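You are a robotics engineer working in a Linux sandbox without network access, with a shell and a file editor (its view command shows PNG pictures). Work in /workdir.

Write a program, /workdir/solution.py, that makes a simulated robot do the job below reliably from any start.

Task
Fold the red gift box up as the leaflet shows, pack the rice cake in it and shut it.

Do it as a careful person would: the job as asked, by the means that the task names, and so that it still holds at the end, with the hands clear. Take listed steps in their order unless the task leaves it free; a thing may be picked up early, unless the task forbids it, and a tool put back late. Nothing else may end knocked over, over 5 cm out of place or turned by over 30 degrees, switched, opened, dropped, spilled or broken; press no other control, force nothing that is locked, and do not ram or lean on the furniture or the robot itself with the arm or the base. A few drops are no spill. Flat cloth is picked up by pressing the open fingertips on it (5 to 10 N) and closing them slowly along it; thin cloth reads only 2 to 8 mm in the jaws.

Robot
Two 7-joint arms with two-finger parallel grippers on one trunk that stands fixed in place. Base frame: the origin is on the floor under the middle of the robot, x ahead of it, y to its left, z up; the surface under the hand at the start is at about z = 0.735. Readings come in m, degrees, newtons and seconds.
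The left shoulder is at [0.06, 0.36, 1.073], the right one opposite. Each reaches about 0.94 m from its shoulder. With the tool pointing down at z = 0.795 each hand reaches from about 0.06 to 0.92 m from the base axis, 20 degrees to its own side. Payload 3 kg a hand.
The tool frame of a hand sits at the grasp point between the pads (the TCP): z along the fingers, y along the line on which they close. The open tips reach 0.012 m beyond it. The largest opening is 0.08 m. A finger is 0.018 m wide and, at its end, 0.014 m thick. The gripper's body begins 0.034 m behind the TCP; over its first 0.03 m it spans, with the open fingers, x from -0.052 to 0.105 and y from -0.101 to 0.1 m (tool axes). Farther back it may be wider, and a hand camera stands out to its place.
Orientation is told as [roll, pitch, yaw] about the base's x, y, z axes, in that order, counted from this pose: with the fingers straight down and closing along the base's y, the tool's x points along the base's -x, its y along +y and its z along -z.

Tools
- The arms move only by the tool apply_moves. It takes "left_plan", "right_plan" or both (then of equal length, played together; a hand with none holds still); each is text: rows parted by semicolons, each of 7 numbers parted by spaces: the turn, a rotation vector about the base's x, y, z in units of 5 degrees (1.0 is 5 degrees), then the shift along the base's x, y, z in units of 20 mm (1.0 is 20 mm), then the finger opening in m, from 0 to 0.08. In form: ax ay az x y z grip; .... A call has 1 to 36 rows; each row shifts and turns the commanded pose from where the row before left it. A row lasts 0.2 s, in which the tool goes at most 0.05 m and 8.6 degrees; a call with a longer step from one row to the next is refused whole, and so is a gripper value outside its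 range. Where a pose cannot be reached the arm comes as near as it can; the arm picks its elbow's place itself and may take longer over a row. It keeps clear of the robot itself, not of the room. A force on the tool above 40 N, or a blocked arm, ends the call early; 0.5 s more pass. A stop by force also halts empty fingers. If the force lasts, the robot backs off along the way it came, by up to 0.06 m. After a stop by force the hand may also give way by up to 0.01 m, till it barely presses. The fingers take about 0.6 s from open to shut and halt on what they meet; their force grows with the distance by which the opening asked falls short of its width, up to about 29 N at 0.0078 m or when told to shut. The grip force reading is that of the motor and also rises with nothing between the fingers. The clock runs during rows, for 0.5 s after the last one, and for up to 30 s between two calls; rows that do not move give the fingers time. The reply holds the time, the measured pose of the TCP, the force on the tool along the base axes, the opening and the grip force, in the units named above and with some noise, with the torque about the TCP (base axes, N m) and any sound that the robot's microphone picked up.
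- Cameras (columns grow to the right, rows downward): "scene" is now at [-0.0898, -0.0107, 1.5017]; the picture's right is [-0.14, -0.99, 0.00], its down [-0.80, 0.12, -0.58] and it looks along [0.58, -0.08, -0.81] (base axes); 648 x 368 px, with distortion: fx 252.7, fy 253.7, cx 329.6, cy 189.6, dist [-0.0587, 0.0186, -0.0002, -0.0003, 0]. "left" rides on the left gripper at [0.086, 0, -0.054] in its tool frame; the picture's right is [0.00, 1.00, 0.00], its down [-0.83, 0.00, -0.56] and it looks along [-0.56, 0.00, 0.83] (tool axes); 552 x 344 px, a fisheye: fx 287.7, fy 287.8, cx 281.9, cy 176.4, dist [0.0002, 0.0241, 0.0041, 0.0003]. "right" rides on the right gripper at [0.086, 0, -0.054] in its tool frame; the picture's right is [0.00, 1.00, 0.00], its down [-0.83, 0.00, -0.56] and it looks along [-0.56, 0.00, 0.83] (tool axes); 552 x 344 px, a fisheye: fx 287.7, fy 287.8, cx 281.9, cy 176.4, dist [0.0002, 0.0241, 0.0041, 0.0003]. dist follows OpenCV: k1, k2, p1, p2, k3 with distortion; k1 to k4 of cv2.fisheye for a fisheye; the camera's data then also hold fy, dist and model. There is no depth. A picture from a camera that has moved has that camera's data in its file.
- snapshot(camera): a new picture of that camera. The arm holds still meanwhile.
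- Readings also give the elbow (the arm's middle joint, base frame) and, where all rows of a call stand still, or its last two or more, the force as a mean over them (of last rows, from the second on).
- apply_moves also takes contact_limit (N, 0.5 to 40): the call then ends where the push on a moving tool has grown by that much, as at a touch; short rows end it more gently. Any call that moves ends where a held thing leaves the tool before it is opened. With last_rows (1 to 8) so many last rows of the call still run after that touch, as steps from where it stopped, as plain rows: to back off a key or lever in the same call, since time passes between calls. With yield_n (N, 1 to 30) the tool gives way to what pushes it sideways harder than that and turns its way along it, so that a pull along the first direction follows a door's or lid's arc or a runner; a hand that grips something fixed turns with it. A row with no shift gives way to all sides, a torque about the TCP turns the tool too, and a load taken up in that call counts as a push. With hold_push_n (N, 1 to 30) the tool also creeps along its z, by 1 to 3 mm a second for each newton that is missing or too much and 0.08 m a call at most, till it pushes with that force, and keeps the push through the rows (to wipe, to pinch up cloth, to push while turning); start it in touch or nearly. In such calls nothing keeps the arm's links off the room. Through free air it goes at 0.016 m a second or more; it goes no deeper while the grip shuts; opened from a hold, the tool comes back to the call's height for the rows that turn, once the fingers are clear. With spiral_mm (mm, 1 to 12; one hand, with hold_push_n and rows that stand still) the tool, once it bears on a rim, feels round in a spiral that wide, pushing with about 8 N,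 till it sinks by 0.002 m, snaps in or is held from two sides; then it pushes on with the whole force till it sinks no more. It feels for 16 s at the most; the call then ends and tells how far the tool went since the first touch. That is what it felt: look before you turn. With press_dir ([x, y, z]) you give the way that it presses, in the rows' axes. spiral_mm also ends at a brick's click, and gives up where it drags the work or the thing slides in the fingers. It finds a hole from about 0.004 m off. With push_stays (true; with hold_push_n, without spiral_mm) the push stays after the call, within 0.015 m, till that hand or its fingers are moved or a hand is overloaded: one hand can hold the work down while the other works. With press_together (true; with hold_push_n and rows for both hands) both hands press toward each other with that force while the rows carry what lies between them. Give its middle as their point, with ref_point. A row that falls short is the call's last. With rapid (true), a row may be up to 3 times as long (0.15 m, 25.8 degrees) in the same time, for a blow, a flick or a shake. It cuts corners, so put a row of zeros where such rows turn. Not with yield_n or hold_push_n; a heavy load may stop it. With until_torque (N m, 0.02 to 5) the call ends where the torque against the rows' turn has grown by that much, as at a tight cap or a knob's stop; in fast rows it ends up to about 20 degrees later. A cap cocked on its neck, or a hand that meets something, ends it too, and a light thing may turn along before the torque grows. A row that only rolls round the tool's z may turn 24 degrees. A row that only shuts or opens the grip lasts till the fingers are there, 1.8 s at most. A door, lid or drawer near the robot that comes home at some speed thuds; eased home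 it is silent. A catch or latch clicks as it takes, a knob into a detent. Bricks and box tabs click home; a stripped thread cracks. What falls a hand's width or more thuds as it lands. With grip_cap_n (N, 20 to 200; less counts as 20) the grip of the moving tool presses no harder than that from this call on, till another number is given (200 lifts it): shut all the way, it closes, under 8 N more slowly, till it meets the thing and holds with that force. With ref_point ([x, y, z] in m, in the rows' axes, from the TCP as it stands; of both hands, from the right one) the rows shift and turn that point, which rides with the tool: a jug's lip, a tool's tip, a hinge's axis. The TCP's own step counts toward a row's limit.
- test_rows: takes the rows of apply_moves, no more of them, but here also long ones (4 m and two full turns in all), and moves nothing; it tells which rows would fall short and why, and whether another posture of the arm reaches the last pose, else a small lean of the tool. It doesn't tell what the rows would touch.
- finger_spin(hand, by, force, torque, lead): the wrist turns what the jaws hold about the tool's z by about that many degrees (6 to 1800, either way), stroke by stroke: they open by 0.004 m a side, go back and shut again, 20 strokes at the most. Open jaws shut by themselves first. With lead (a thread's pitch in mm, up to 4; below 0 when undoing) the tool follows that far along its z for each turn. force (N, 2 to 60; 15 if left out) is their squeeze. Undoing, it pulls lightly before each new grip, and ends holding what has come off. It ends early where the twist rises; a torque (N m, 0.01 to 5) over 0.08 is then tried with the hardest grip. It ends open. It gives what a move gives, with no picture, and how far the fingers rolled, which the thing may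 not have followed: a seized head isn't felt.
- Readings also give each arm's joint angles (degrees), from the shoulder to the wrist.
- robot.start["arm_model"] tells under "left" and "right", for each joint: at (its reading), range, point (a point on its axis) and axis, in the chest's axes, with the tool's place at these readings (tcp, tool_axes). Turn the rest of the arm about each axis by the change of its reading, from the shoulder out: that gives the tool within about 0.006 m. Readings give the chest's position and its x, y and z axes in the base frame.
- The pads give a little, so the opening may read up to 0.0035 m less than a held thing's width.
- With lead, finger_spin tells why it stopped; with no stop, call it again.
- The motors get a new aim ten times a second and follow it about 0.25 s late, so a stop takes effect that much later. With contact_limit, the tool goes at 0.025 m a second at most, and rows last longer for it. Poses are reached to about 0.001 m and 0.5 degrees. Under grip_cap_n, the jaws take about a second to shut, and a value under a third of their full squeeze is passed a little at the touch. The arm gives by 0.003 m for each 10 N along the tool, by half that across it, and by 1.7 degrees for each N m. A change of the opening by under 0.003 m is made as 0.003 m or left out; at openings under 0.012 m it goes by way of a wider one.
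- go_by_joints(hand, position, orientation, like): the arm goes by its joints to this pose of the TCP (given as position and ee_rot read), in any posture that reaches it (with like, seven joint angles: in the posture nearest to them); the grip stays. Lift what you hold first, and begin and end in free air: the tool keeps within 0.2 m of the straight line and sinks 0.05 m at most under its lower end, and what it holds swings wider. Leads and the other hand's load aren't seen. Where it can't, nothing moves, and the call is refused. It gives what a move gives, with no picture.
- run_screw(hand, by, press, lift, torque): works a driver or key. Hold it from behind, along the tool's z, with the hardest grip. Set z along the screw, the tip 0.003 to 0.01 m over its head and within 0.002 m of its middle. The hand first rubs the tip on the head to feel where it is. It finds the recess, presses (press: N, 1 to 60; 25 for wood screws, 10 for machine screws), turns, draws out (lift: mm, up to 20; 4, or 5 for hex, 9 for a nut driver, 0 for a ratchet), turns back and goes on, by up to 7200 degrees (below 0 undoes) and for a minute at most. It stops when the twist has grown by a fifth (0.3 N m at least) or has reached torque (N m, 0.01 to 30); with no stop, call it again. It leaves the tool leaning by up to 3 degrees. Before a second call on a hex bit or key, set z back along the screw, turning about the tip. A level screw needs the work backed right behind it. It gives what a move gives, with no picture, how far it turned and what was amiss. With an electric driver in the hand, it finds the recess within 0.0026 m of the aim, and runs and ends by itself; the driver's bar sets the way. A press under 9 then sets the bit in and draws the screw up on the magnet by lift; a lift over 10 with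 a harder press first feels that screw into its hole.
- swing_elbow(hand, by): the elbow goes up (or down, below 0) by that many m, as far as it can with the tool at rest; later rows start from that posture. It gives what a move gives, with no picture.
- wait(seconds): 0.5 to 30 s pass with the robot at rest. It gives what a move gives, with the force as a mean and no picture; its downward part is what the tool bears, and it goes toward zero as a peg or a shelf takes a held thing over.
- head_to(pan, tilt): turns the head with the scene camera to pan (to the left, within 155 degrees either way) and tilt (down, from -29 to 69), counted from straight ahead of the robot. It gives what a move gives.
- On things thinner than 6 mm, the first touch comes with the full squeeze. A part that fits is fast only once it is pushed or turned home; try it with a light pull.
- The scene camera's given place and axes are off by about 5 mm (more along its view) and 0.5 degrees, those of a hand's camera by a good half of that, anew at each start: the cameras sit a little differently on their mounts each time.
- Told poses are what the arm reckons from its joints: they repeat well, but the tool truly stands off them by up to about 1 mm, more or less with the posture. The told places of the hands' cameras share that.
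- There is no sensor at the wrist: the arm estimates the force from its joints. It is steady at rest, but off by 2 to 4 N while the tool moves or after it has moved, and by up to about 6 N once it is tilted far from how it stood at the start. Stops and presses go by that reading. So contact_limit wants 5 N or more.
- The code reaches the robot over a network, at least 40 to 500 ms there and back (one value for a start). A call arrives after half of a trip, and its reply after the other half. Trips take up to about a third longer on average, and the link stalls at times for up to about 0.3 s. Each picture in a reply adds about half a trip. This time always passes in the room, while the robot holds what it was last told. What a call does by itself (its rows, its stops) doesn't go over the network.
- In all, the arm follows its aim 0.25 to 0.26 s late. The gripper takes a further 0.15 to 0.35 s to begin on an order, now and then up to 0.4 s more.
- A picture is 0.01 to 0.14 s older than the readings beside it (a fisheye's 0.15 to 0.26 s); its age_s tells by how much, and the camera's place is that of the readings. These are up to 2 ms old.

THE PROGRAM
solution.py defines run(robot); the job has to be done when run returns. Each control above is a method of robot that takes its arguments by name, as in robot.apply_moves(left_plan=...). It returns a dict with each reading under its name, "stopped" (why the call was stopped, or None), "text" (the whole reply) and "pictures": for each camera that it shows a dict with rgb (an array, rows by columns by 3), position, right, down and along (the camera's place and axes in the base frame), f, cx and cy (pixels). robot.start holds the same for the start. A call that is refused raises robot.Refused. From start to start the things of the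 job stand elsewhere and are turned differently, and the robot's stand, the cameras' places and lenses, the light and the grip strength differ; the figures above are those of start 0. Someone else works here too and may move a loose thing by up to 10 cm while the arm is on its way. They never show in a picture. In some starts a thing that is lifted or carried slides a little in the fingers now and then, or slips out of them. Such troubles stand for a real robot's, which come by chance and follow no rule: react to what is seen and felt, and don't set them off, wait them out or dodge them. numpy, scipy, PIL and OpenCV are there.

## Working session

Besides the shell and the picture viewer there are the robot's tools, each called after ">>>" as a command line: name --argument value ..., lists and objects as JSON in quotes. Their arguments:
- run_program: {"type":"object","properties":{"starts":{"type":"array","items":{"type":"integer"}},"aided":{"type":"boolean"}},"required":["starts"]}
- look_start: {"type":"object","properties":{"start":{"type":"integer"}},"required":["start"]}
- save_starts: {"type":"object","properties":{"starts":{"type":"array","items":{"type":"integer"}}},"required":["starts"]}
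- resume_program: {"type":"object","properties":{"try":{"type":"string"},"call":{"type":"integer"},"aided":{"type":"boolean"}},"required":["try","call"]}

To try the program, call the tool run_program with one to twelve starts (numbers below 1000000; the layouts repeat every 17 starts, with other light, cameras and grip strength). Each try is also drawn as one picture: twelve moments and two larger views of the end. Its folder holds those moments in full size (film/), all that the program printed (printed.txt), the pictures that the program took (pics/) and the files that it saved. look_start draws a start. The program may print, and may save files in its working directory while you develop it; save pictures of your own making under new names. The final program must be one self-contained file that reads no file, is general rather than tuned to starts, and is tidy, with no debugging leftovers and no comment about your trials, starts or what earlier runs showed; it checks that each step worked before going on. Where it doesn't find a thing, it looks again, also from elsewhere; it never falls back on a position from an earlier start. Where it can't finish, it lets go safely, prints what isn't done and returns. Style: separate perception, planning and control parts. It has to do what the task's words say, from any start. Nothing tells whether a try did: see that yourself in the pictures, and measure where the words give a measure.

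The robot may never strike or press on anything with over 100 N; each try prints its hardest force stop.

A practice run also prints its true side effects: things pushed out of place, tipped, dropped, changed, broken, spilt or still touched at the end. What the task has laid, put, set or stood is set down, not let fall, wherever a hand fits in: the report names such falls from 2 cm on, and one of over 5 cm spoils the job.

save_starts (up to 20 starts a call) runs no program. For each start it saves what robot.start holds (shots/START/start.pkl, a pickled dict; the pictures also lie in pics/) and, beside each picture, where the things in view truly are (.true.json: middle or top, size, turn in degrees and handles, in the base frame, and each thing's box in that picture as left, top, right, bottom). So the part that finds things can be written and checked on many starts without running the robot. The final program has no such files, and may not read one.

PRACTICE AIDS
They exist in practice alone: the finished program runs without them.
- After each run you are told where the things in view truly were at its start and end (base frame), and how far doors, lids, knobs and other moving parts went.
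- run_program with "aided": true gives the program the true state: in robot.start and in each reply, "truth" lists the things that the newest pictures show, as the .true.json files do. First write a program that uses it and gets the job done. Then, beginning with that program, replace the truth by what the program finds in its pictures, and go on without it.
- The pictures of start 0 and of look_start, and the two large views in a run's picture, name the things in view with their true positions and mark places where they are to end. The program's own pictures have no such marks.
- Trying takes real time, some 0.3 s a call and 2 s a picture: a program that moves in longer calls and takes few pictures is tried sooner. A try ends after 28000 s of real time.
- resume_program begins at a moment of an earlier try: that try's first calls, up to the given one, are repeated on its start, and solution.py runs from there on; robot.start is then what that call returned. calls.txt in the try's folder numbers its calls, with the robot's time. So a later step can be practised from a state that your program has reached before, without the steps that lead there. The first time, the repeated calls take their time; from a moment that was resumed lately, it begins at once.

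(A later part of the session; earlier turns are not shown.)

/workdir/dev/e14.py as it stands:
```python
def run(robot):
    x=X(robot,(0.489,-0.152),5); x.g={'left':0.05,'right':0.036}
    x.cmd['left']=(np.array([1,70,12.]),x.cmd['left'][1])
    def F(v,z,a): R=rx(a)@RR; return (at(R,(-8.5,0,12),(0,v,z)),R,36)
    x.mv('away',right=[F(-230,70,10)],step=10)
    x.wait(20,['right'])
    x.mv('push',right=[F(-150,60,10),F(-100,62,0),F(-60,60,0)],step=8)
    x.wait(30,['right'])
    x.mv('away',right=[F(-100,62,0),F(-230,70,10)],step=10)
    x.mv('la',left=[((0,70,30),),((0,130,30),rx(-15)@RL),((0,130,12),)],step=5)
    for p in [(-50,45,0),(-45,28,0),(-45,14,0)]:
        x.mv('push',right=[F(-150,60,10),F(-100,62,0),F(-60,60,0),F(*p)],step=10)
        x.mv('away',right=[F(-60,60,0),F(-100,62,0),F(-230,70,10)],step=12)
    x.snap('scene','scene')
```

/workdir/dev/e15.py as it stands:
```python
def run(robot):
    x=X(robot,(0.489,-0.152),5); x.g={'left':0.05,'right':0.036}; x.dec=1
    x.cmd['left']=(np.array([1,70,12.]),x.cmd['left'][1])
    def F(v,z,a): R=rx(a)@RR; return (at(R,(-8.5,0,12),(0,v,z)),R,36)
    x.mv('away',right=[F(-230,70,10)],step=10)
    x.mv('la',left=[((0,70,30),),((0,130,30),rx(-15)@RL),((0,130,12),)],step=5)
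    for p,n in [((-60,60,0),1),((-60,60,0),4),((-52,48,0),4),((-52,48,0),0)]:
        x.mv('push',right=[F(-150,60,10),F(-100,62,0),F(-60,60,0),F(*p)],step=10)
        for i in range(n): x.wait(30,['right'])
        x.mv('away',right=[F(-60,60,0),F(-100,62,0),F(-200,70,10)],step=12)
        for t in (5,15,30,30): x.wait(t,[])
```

>>> resume_program --try "runs/016_start16" --call 30 --aided true

```text
start 16: the program ran to its end; ended at 734 s after 35 calls; force stops 0; side effects: gift box left side is still touched; picture: runs/017_start16/film.png
truly, at the start (base frame, m): red gift box middle [0.476, -0.072, 0.745], turned -87.0 degrees; rice cake middle [0.621, 0.244, 0.761], turned -33.0 degrees; red gift box inside top [0.48, -0.071, 0.747], turned -87.0 degrees; red gift box right wall top middle [0.484, -0.232, 0.745], turned to -0.0 degrees (shut 90.0, open 0.0); red gift box right inner wall middle [0.485, -0.264, 0.745], turned to -0.0 degrees (shut 90.0, open 0.0); red gift box right outer wall middle [0.482, -0.199, 0.745], turned to -0.0 degrees (shut 90.0, open 0.0); red gift box right front ear middle [0.407, -0.19, 0.745], turned to -0.0 degrees (shut 90.0, open 0.0); red gift box right back ear middle [0.556, -0.183, 0.745], turned to 0.0 degrees (shut 90.0, open 0.0); red gift box left inner wall middle [0.467, 0.121, 0.745], turned to -0.0 degrees (shut 90.0, open 0.0); red gift box right lid wing middle [0.631, -0.173, 0.745], turned to 0.0 degrees (shut 90.0, open 0.0); red gift box front wall middle [0.4, -0.075, 0.745], turned to 0.0 degrees (shut 90.0, open 0.0); red gift box back wall middle [0.552, -0.068, 0.745], turned to -0.0 degrees (shut 90.0, open 0.0); red gift box left wall top middle [0.469, 0.089, 0.745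], turned to -0.0 degrees (shut 90.0, open 0.0); red gift box left back ear middle [0.545, 0.047, 0.745], turned to 0.0 degrees (shut 90.0, open 0.0); red gift box left outer wall middle [0.47, 0.056, 0.745], turned to -0.0 degrees (shut 90.0, open 0.0); red gift box lid middle [0.626, -0.064, 0.745], turned to -0.0 degrees (shut 90.0, open 0.0)
truly, at the end (base frame, m): red gift box middle [0.49, -0.153, 0.745], turned -85.0 degrees; rice cake middle [0.621, 0.245, 0.76], turned -33.0 degrees; red gift box inside top [0.494, -0.153, 0.747], turned -85.0 degrees; red gift box left outer wall middle [0.478, -0.026, 0.745], turned to -0.0 degrees (shut 90.0, open 0.0); red gift box left wall top middle [0.475, 0.007, 0.745], turned to 0.2 degrees (shut 90.0, open 0.0); red gift box left inner wall middle [0.473, 0.039, 0.746], turned to -0.0 degrees (shut 90.0, open 0.0); red gift box left front ear middle [0.405, -0.045, 0.746], turned to 0.0 degrees (shut 90.0, open 0.0); red gift box left back ear middle [0.554, -0.032, 0.746], turned to 0.1 degrees (shut 90.0, open 0.0); red gift box right inner wall middle [0.501, -0.277, 0.836], turned to 1.3 degrees (shut 90.0, open 0.0); red gift box right wall top middle [0.5, -0.27, 0.805], turned to 4.7 degrees (shut 90.0, open 0.0); red gift box right outer wall middle [0.499, -0.26, 0.774], turned to 71.9 degrees (shut 90.0, open 0.0); red gift box right front ear middle [0.426, -0.274, 0.745], turned to -0.0 degrees (shut 90.0, open 0.0); red gift box right back ear middle [0.574, -0.261, 0.745], turned to 0.0 degrees (shut 90.0, open 0.0); red gift box front wall middle [0.414, -0.16, 0.745], turned to 0.0 degrees (shut 90.0, open 0.0); red gift box back wall middle [0.566, -0.146, 0.745], turned to -0.0 degrees (shut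 90.0, open 0.0); red gift box left lid wing middle [0.63, -0.032, 0.746], turned to 0.0 degrees (shut 90.0, open 0.0)
truly, parts that move: red gift box right wall top turns from 90 (shut) to 0 (open) degrees: -0 at the start, -0 to 5.6 on the way, 4.7 at the end; red gift box right inner wall turns from 90 (shut) to 0 (open) degrees: -0 at the start, -0.4 to 2 on the way, 1.3 at the end; red gift box right outer wall turns from 90 (shut) to 0 (open) degrees: -0 at the start, -0 to 136.6 on the way, 71.9 at the end; red gift box right front ear turns from 90 (shut) to 0 (open) degrees: -0 at the start, -0 to -0 on the way, -0 at the end; red gift box right back ear turns from 90 (shut) to 0 (open) degrees: 0 at the start, 0 to 0 on the way, 0 at the end; red gift box left inner wall turns from 90 (shut) to 0 (open) degrees: -0 at the start, -0 to -0 on the way, -0 at the end; red gift box right lid wing turns from 90 (shut) to 0 (open) degrees: 0 at the start, 0 to 0 on the way, 0 at the end; red gift box front wall turns from 90 (shut) to 0 (open) degrees: 0 at the start, 0 to 0 on the way, 0 at the end
p[ -0.8 -68.3  72.4] e[-0.8  0.2  0.4] r0.3 F[ 1.1 -1.2  1.6] g35.5/0 # box[ 0.9 -1.1  1. ] y-85 t0 ri=1.6 ro=124.9 rt=5.3
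13 wait t=314.7 | r p[ -0.8 -68.3  72.4] e[-0.8  0.2  0.4] r0.3 F[ 0.9 -1.3  1.7] g35.5/0 # box[ 0.9 -1.1  1. ] y-85 t0 ri=1.6 ro=124.8 rt=5.3
14 wait t=345.3 | r p[ -0.8 -68.3  72.4] e[-0.8  0.2  0.4] r0.3 F[ 1.  -1.3  1.5] g35.5/0 # box[ 0.9 -1.1  1. ] y-85 t0 ri=1.6 ro=124.8 rt=5.3
15 away t=349.0 | r p[  -0.3 -209.9   80.5] e[-0.3  0.6  0.2] r0.3 F[-0.5  2.8  1.8] g35.5/0 # box[ 0.9 -1.1  1. ] y-85 t0 ri=1.6 ro=72.9 rt=3.2
16 wait t=354.6 # box[ 0.9 -1.1  1. ] y-85 t0 ri=1.6 ro=72.9 rt=3.2
17 wait t=370.2 # box[ 0.9 -1.1  1. ] y-85 t0 ri=1.6 ro=72.9 rt=3.2
18 wait t=400.8 # box[ 0.9 -1.1  1. ] y-85 t0 ri=1.6 ro=72.9 rt=3.2
19 wait t=431.4 # box[ 0.9 -1.1  1. ] y-85 t0 ri=1.5 ro=72.9 rt=3.2
20 push t=435.8 | r p[  0.4 -60.7  60. ] e[ 0.4 -0.2  0. ] r0.4 F[0.7 1.3 2.1] g35.5/0 # box[ 0.9 -1.1  1. ] y-85 t0 ri=1.8 ro=136.6 rt=5.6
21 wait t=466.3 | r p[  0.2 -60.7  60.1] e[ 0.2 -0.2  0.1] r0.4 F[0.6 1.1 1.9] g35.5/0 # box[ 0.9 -1.1  1. ] y-85 t0 ri=1.8 ro=136.5 rt=5.6
22 wait t=496.9 | r p[  0.2 -60.7  60.1] e[ 0.2 -0.2  0.1] r0.4 F[0.7 1.  2. ] g35.5/0 # box[ 0.9 -1.1  1. ] y-85 t0 ri=1.8 ro=136.5 rt=5.6
23 wait t=527.5 | r p[  0.2 -60.7  60.1] e[ 0.2 -0.2  0.1] r0.4 F[0.7 1.3 1.9] g35.5/0 # box[ 0.9 -1.1  1. ] y-85 t0 ri=1.8 ro=136.5 rt=5.6
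24 wait t=558.1 | r p[  0.2 -60.7  60.1] e[ 0.2 -0.2  0.1] r0.4 F[0.5 1.3 2. ] g35.5/0 # box[ 0.9 -1.1  1. ] y-85 t0 ri=1.8 ro=136.5 rt=5.6
25 away t=561.7 | r p[   0.1 -210.6   80.5] e[ 0.1 -0.2  0.2] r0.4 F[-0.8  1.6  1.2] g35.5/0 # box[ 0.9 -1.1  1. ] y-85 t0 ri=1.2 ro=72.6 rt=4.5
26 wait t=567.3 # box[ 0.9 -1.1  1. ] y-85 t0 ri=1.2 ro=72.6 rt=4.5
27 wait t=582.9 # box[ 0.9 -1.1  1. ] y-85 t0 ri=1.2 ro=72.6 rt=4.5
28 wait t=613.5 # box[ 0.9 -1.1  1. ] y-85 t0 ri=1.2 ro=72.6 rt=4.4
29 wait t=644.0 # box[ 0.9 -1.1  1. ] y-85 t0 ri=1.2 ro=72.6 rt=4.4
30 push t=648.4 | r p[ -0.2 -60.9  59.6] e[-0.2 -0.4 -0.4] r0.1 F[-1.3  0.2  3.8] g35.5/0 # box[ 0.9 -1.1  1. ] y-85 t0 ri=2.0 ro=136.5 rt=5.6
31 away t=652.0 | r p[  -0.4 -211.6   79.4] e[-0.4 -1.1 -0.9] r0.4 F[1.  0.4 2. ] g35.5/0 # box[ 0.9 -1.1  1. ] y-85 t0 ri=1.3 ro=71.9 rt=4.7
32 wait t=657.6 # box[ 0.9 -1.1  1. ] y-85 t0 ri=1.3 ro=71.9 rt=4.7
33 wait t=673.2 # box[ 0.9 -1.1  1. ] y-85 t0 ri=1.3 ro=71.9 rt=4.7
34 wait t=703.8 # box[ 0.9 -1.1  1. ] y-85 t0 ri=1.3 ro=71.9 rt=4.7
35 wait t=734.4 # box[ 0.9 -1.1  1. ] y-85 t0 ri=1.3 ro=71.9 rt=4.7
```

```bash
cd /workdir; head -12 runs/017_start16/printed.txt | cut -c1-200; grep -h "rt=\|ro=" runs/015_start16/printed.txt | cut -c1-200
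```

```text
1 away t=93.1 | r p[  -0.1 -241.    80.4] e[-0.1 -0.6  0.1] r0.3 F[0.2 1.2 0.9] g35.5/0 # box[0. 0. 1.] y-85 t0 ri=1.4 ro=61.5 rt=4.6
2 la t=97.6 | l p[ -0.8 129.5  17.3] e[-0.8 -0.5  5.3] r0.2 F[-1.6  3.4 14.6] g49.8/0 # box[0. 0. 1.] y-85 t0 ri=1.4 ro=61.2 rt=4.6
3 push t=102.4 | r p[ -0.3 -68.3  72.6] e[-0.3  0.2  0.6] r0.2 F[-0.2 -1.1  0.4] g35.5/0 # box[0. 0. 1.] y-85 t0 ro=124.5 rt=3.3
4 wait t=133.0 | r p[ -0.2 -68.5  72.7] e[-0.2 -0.   0.7] r0.2 F[-0.1 -1.2  0.5] g35.5/0 # box[-0.1 -1.   1. ] y-85 t0 ro=124.5 rt=3.4
5 away t=136.4 | r p[  -0.4 -210.6   80.2] e[-0.4 -0.1 -0.1] r0.3 F[0.9 2.3 0.7] g35.5/0 # box[-0.1 -1.   1. ] y-85 t0 ri=1.5 ro=72.7 rt=4.6
6 wait t=142.0 # box[-0.1 -1.   1. ] y-85 t0 ri=1.5 ro=72.7 rt=4.6
7 wait t=157.6 # box[-0.1 -1.   1. ] y-85 t0 ri=1.5 ro=72.7 rt=4.6
8 wait t=188.2 # box[-0.1 -1.   1. ] y-85 t0 ri=1.5 ro=72.7 rt=4.6
9 wait t=218.8 # box[ 0.9 -1.1  1. ] y-85 t0 ri=1.5 ro=72.7 rt=4.6
10 push t=223.0 | r p[ -0.7 -68.2  72.4] e[-0.7  0.3  0.4] r0.3 F[ 1.  -1.3  1.5] g35.5/0 # box[ 0.9 -1.1  1. ] y-85 t0 ri=1.6 ro=124.9 rt=5.3
11 wait t=253.6 | r p[ -0.7 -68.3  72.4] e[-0.7  0.2  0.4] r0.3 F[ 0.9 -1.2  1.6] g35.5/0 # box[ 0.9 -1.1  1. ] y-85 t0 ri=1.6 ro=124.9 rt=5.3
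12 wait t=284.1 | r p[ -0.8 -68.3  72.4] e[-0.8  0.2  0.4] r0.3 F[ 1.1 -1.2  1.6] g35.5/0 # box[ 0.9 -1.1  1. ] y-85 t0 ri=1.6 ro=124.9 rt=5.3
3 scoop t=20.0 | l p[ 0.5 70.7 17.2] e[0.5 0.7 6.2] r0.1 F[-2.   5.9 13.6] g49.9/0 | r p[ -24.5 -189.2   34.8] e[-0.5 -3.8  1.4] r0.5 F[ 0.9 -6.1  1.1] g80.0/0 # box[0.1 1.  1. ] y-85 t0 ro=3
4 scoop t=22.6 | r p[ -24.5 -167.5   58.5] e[-0.5 -0.1  0.1] r0.1 F[ 0.5 -1.   1.1] g80.0/0 # box[1.2 1.9 1. ] y-85 t0 ri=7 ro=15 rt=8
5 scoop t=26.1 | r p[ -24.8 -127.    98. ] e[-0.8 -0.5  1. ] r0.2 F[ 1.4 -0.5 -1.7] g80.0/0 # box[1.2 1.9 1. ] y-85 t0 ri=7 ro=46 rt=8
6 snap left a box[1.2 1.9 1. ] y-85 t0 ri=7 ro=46 rt=8
7 back t=33.7 | r p[  -0.8 -227.9   20.9] e[-0.8 -0.8  0.5] r0.2 F[ 2.  -1.   1.6] g35.5/0 # box[1.2 1.9 1. ] y-85 t0 ri=1 ro=19 rt=1
8 push t=37.3 | r p[  -1.2 -166.    75.9] e[-1.2 -0.6  0.6] r0.2 F[-0.8 -0.8  0.5] g35.5/0 # box[1.2 1.9 1. ] y-85 t0 ri=7 ro=52 rt=8
9 snap left p8 box[1.2 1.9 1. ] y-85 t0 ri=7 ro=52 rt=8
10 back t=40.0 | r p[  -1.  -207.4   35. ] e[-1.  -1.1  0.6] r0.5 F[0.8 0.9 1.5] g35.5/0 # box[1.2 1.9 1. ] y-85 t0 ri=2 ro=28 rt=2
11 push t=43.6 | r p[  -0.1 -134.9   87.2] e[-0.1 -0.4  1. ] r0.2 F[ 0.6 -1.6  0.7] g35.5/0 # box[1.2 1.9 1. ] y-85 t0 ri=8 ro=66 rt=13
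12 snap left p11 box[1.2 1.9 1. ] y-85 t0 ri=8 ro=66 rt=13
13 back t=46.3 | r p[  -1.1 -186.8   56.7] e[-1.1 -1.4  1.4] r0.2 F[ 1.8 -0.4  3.2] g35.5/0 # box[1.2 1.9 1. ] y-85 t0 ri=8 ro=36 rt=13
14 push t=50.1 | r p[  -1.9 -104.    93.3] e[-1.9 -0.5  1.3] r0.2 F[ 1.1 -0.8  1.6] g35.5/0 # box[1.2 1.9 1. ] y-85 t0 ri=3 ro=90 rt=8
15 snap left p14 box[1.2 1.9 1. ] y-85 t0 ri=3 ro=90 rt=8
16 back t=53.3 | r p[  -0.5 -169.9   73.4] e[-0.5 -1.4  1.4] r0.0 F[-0.3  1.   2.7] g35.5/0 # box[1.2 1.9 1. ] y-85 t0 ri=13 ro=46 rt=20
17 push t=57.5 | r p[ -1.2 -75.1  90.2] e[-1.2 -1.6  0.2] r0.2 F[ 1.9 -0.1  0.8] g35.5/0 # box[1.1 0.9 1. ] y-85 t0 ri=2 ro=111 rt=5
18 snap left p17 box[1.1 0.9 1. ] y-85 t0 ri=2 ro=112 rt=5
19 back t=61.2 | r p[  -0.7 -159.6   83. ] e[-0.7 -1.1  1. ] r0.1 F[-1.   2.4  1.3] g35.5/0 # box[1.1 0.9 1. ] y-85 t0 ri=2 ro=66 rt=5
20 push t=65.6 | r p[ -0.6 -70.6  75.4] e[-0.6 -2.1  1.4] r0.2 F[0.  1.6 1.7] g35.5/0 # box[1.1 0.9 1. ] y-85 t0 ri=2 ro=120 rt=6
21 snap left p20 box[1.1 0.9 1. ] y-85 t0 ri=2 ro=120 rt=6
22 back t=69.7 | r p[  -0.6 -149.5   82.3] e[-0.6 -1.   0.3] r0.1 F[0.8 1.  1.3] g35.5/0 # box[1.1 0.9 1. ] y-85 t0 ri=2 ro=71 rt=5
23 wait t=90.3 | l p[ 1.3 69.9 17.3] e[ 1.3 -0.1  6.3] r0.2 F[ 0.9  3.  12.8] g49.9/0 | r p[  -0.7 -149.5   82.5] e[-0.7 -1.   0.5] r0.2 F[0.7 1.3 1.5] g35.5/0 # box[1.1 0.9 1. ] y-85 t0 ri=2 ro=71 rt
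24 snap scene scene box[1.1 0.9 1. ] y-85 t0 ri=2 ro=71 rt=5
```

```bash
cd /workdir
cat runs/003_start1/pics/018_right.json; echo; cat dev/t2.py | head -40; python3 -c "
import json
for t in json.load(open('shots/1/pics/000_scene.true.json'))['things']: print({k:v for k,v in t.items() if k in ('name','centre','pivot','handles','yaw')})" | head -30
```

```text
{"position": [0.3674, -0.2408, 0.9217], "right": [0.0002, 1.0, 0.0014], "down": [0.9705, -0.0005, 0.2409], "along": [0.2409, 0.0014, -0.9705], "f": 287.7, "cx": 281.9, "cy": 176.4, "fy": 287.8, "dist": [0.0002, 0.0241, 0.0041, 0.0003], "model": "fisheye", "age_s": 0.187}
import json,pickle,cv2,numpy as np
seen={}
for s in range(17):
    th={}
    for c in ['scene','left','right']:
        for t in json.load(open(f'shots/{s}/pics/000_{c}.true.json'))['things']:
            th[t['name']]=t
    b=th['red gift box']; a=np.radians(b['yaw']+90)
    R=np.array([[np.cos(a),np.sin(a),0],[-np.sin(a),np.cos(a),0],[0,0,1]])
    for n,t in th.items():
        for k in ['centre','pivot','top']:
            if k in t: seen.setdefault((n,k),[]).append(R@(np.array(t[k])-b['centre']))
        if 'handles' in t: seen.setdefault((n,'handle'),[]).append(R@(np.array(t['handles'][0])-b['centre']))
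for k in sorted(seen):
    v=np.array(seen[k])*1000
    print(k,len(v),np.round(v.mean(0),1),np.round(v.std(0),1))
print(np.round(np.array(seen[('rice cake','centre')])*1000))
{'name': 'red gift box', 'centre': [0.425, -0.085, 0.745], 'yaw': -91.0}
{'name': 'rice cake', 'centre': [0.563, 0.227, 0.761], 'yaw': 50.0}
{'name': 'red gift box inside', 'yaw': -91.0}
{'name': 'red gift box right lid wing', 'centre': [0.574, -0.195, 0.745], 'handles': [[0.583, -0.216, 0.745]], 'pivot': [0.573, -0.173, 0.745]}
{'name': 'red gift box right back ear', 'centre': [0.499, -0.201, 0.745], 'handles': [[0.495, -0.215, 0.745]], 'pivot': [0.501, -0.181, 0.745]}
{'name': 'red gift box right wall top', 'centre': [0.424, -0.246, 0.745], 'pivot': [0.424, -0.242, 0.745]}
{'name': 'red gift box right inner wall', 'centre': [0.423, -0.278, 0.745], 'handles': [[0.423, -0.299, 0.745]], 'pivot': [0.424, -0.249, 0.745]}
{'name': 'red gift box right outer wall', 'centre': [0.424, -0.213, 0.745], 'pivot': [0.424, -0.183, 0.745]}
{'name': 'red gift box lid', 'centre': [0.576, -0.086, 0.745], 'pivot': [0.531, -0.086, 0.745]}
{'name': 'gift box leaflet', 'centre': [0.789, -0.089, 0.877], 'yaw': -91.0}
{'name': 'red gift box back wall', 'centre': [0.501, -0.086, 0.745], 'pivot': [0.472, -0.085, 0.745]}
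{'name': 'gift box work board', 'centre': [0.61, -0.087, 0.739], 'yaw': -91.0}
{'name': 'red gift box tuck flap', 'centre': [0.646, -0.087, 0.745], 'handles': [[0.665, -0.087, 0.745]], 'pivot': [0.62, -0.087, 0.745]}
{'name': 'red gift box right front ear', 'centre': [0.35, -0.199, 0.745], 'handles': [[0.353, -0.214, 0.745]], 'pivot': [0.348, -0.179, 0.745]}
{'name': 'red gift box left inner wall', 'centre': [0.427, 0.108, 0.745], 'handles': [[0.427, 0.129, 0.745]], 'pivot': [0.427, 0.079, 0.745]}
{'name': 'red gift box left lid wing', 'centre': [0.576, 0.022, 0.745], 'handles': [[0.585, 0.042, 0.745]], 'pivot': [0.575, 0.001, 0.745]}
```

```bash
cd /workdir; python3 dev/t2.py | head -48; cat > dev/rect.py <<'E'
import json,cv2,numpy as np,sys
def project(c,P):
    d=P-np.array(c['position']); x=d@np.array(c['right']); y=d@np.array(c['down']); z=d@np.array(c['along'])
    k=c['dist']
    if c.get('model')=='fisheye':
        r=np.hypot(x,y); th=np.arctan2(r,z); t2=th*th
        s=th*(1+t2*(k[0]+t2*(k[1]+t2*(k[2]+t2*k[3]))))/np.maximum(r,1e-9)
        a,b=x*s,y*s
    else:
        x,y=x/z,y/z; r2=x*x+y*y; s=1+r2*(k[0]+r2*(k[1]+r2*k[4]))
        a=x*s+2*k[2]*x*y+k[3]*(r2+2*x*x); b=y*s+k[2]*(r2+2*y*y)+2*k[3]*x*y
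    return np.stack([c['f']*a+c['cx'],c['fy']*b+c['cy']],-1)
def rect(f,O,yaw,ur,vr,k,z=0.7468,grid=10):
    c=json.load(open(f+'.json')); im=cv2.imread(f+'.png')
    u=np.arange(ur[1],ur[0],-1/k); v=np.arange(vr[1],vr[0],-1/k)
    U,V=np.meshgrid(u,v,indexing='ij'); a=np.radians(yaw)
    P=np.stack([O[0]+(U*np.cos(a)-V*np.sin(a))/1000,O[1]+(U*np.sin(a)+V*np.cos(a))/1000,U*0+z],-1)
    m=project(c,P).astype(np.float32); o=cv2.remap(im,m[...,0],m[...,1],cv2.INTER_CUBIC)
    o=np.clip(o*1.4,0,255).astype(np.uint8)
    for g in range(int(np.ceil(ur[0]/grid))*grid,ur[1],grid):
        for h in range(int(np.ceil(vr[0]/grid))*grid,vr[1],grid):
            cv2.circle(o,(int((vr[1]-h)*k),int((ur[1]-g)*k)),1,(255,255,0),-1)
        if g%(2*grid)==0: cv2.putText(o,str(g),(0,int((ur[1]-g)*k)+4),0,0.4,(255,255,255))
    for h in range(int(np.ceil(vr[0]/grid))*grid,vr[1],grid):
        if h%(2*grid)==0: cv2.putText(o,str(h),(int((vr[1]-h)*k)-14,12),0,0.4,(255,255,255))
    return o
if __name__=='__main__':
    a=rect('runs/003_start1/pics/018_right',(0.425,-0.085),-1,(-115,115),(-235,-70),4.5)
    b=rect('runs/003_start1/pics/020_right',(0.425,-0.085),-1,(30,260),(-150,10),4.5)
    cv2.imwrite('dev/a.png',np.hstack([a,b]))
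E
python3 dev/rect.py
```

```text
('gift box leaflet', 'centre') 10 [ 3.637e+02 -1.000e-01  1.320e+02] [0.5 1.9 0. ]
('gift box work board', 'centre') 11 [185.  -0.  -6.] [0.2 1.2 0. ]
('red gift box', 'centre') 17 [0. 0. 0.] [0. 0. 0.]
('red gift box back wall', 'centre') 14 [76.   0.1  0. ] [0.  0.6 0. ]
('red gift box back wall', 'pivot') 14 [46.5  0.3  0. ] [0.5 0.4 0. ]
('red gift box front wall', 'centre') 8 [-75.8   0.3   0. ] [0.4 0.6 0. ]
('red gift box front wall', 'pivot') 8 [-46.5   0.1   0. ] [0.5 0.4 0. ]
('red gift box inside', 'top') 17 [4.  0.1 2. ] [0.1 0.3 0. ]
('red gift box left back ear', 'centre') 13 [ 74.6 115.1   0. ] [0.6 0.5 0. ]
('red gift box left back ear', 'handle') 13 [ 71.1 129.4   0. ] [0.8 0.5 0. ]
('red gift box left back ear', 'pivot') 13 [76.8 94.8  0. ] [0.5 0.6 0. ]
('red gift box left front ear', 'centre') 3 [-74.3 115.4   0. ] [0.5 0.5 0. ]
('red gift box left front ear', 'handle') 3 [-70.4 129.7   0. ] [0.1 0.9 0. ]
('red gift box left front ear', 'pivot') 3 [-76.3  95.3   0. ] [0.5 0.4 0. ]
('red gift box left inner wall', 'centre') 12 [  0.4 192.9   0. ] [1.2 0.4 0. ]
('red gift box left inner wall', 'handle') 12 [  0.3 214.5   0. ] [1.3 0.4 0. ]
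('red gift box left inner wall', 'pivot') 12 [  0.4 164.4   0. ] [0.8 0.4 0. ]
('red gift box left lid wing', 'centre') 16 [150.1 108.2   0. ] [0.7 0.9 0. ]
('red gift box left lid wing', 'handle') 16 [158.7 128.9   0. ] [0.8 0.8 0. ]
('red gift box left lid wing', 'pivot') 16 [148.8  87.    0. ] [0.7 0.9 0. ]
('red gift box left outer wall', 'centre') 6 [  0.5 128.1   0. ] [0.5 0.  0. ]
('red gift box left outer wall', 'pivot') 6 [ 0.2 98.7  0. ] [0.4 0.5 0. ]
('red gift box left wall top', 'centre') 8 [  0.5 160.9   0. ] [0.9 0.4 0. ]
('red gift box left wall top', 'pivot') 8 [  0.4 157.7   0. ] [0.9 0.5 0. ]
('red gift box lid', 'centre') 14 [150.4  -0.    0. ] [0.4 0.9 0. ]
('red gift box lid', 'pivot') 14 [1.053e+02 1.000e-01 0.000e+00] [0.4 0.7 0. ]
('red gift box right back ear', 'centre') 16 [  74.3 -114.8    0. ] [0.8 0.5 0. ]
('red gift box right back ear', 'handle') 16 [  70.6 -129.5    0. ] [0.9 0.4 0. ]
('red gift box right back ear', 'pivot') 16 [ 76.6 -94.8   0. ] [0.7 0.4 0. ]
('red gift box right front ear', 'centre') 14 [ -74.6 -114.9    0. ] [0.8 0.5 0. ]
('red gift box right front ear', 'handle') 14 [ -70.9 -129.3    0. ] [0.9 0.5 0. ]
('red gift box right front ear', 'pivot') 14 [-76.8 -94.8   0. ] [0.7 0.5 0. ]
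('red gift box right inner wall', 'centre') 16 [  -0.3 -192.7    0. ] [1.2 0.5 0. ]
('red gift box right inner wall', 'handle') 16 [  -0.4 -214.1    0. ] [1.3 0.2 0. ]
('red gift box right inner wall', 'pivot') 16 [  -0.2 -164.     0. ] [1.1 0.2 0. ]
('red gift box right lid wing', 'centre') 16 [ 149.7 -108.3    0. ] [0.7 0.9 0. ]
('red gift box right lid wing', 'handle') 16 [ 158.6 -129.1    0. ] [0.9 0.8 0. ]
('red gift box right lid wing', 'pivot') 16 [148.6 -86.9   0. ] [0.7 0.8 0. ]
('red gift box right outer wall', 'centre') 16 [  -0.3 -127.9    0. ] [0.8 0.3 0. ]
('red gift box right outer wall', 'pivot') 16 [ -0.1 -98.2   0. ] [0.5 0.3 0. ]
('red gift box right wall top', 'centre') 17 [-1.000e-01 -1.606e+02  0.000e+00] [1.1 0.5 0. ]
('red gift box right wall top', 'pivot') 17 [-1.000e-01 -1.572e+02  0.000e+00] [1.1 0.3 0. ]
('red gift box tuck flap', 'centre') 11 [ 2.211e+02 -1.000e-01  0.000e+00] [0.4 1.4 0. ]
('red gift box tuck flap', 'handle') 11 [ 2.392e+02 -1.000e-01  0.000e+00] [0.5 1.4 0. ]
('red gift box tuck flap', 'pivot') 11 [195.1  -0.    0. ] [0.3 1.1 0. ]
('rice cake', 'centre') 17 [129.1 270.2  18.5] [39.  48.2  3. ]
[[107. 272.  20.]
 [133. 314.  16.]
```

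View /workdir/dev/a.png

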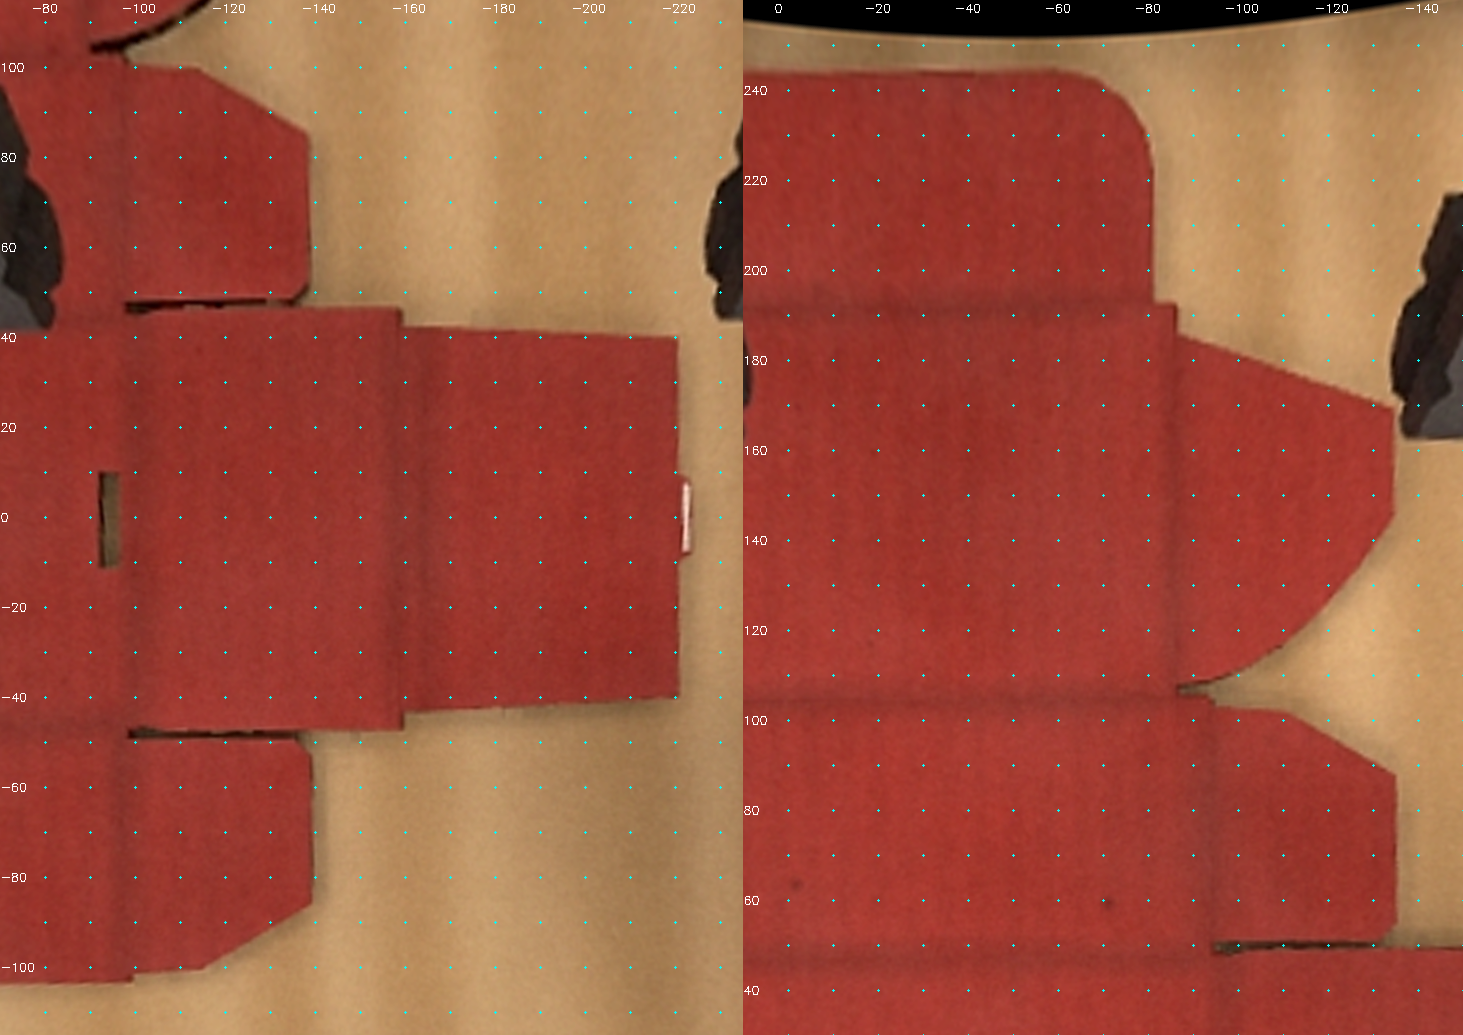

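```bash
cd /workdir; ls -l --time-style=full-iso dev/e15.py solution.py runs/017_start16/ dev/e14.py runs/016_start16/printed.txt dev/e13.py runs/015_start16/printed.txt dev/e11.py runs/013_start1/printed.txt| cut -c30-
```

```text
 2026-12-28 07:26:35.054478727 +0000 dev/e11.py
 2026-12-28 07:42:21.935142849 +0000 dev/e13.py
 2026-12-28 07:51:49.815849003 +0000 dev/e14.py
 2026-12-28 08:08:58.407247047 +0000 dev/e15.py
 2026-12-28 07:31:41.378464970 +0000 runs/013_start1/printed.txt
 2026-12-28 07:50:12.578415068 +0000 runs/015_start16/printed.txt
 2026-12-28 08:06:16.210371792 +0000 runs/016_start16/printed.txt
 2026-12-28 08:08:58.414799246 +0000 solution.py



240 1970-01-01 00:00:00.000000000 +0000 calls.txt
096 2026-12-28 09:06:02.418210740 +0000 film
370 1970-01-01 00:00:00.000000000 +0000 film.png
319 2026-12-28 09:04:33.821353243 +0000 log.jsonl
096 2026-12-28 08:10:26.994096440 +0000 pics
745 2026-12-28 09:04:33.822214718 +0000 printed.txt
706 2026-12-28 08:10:24.791420022 +0000 solution.py
```

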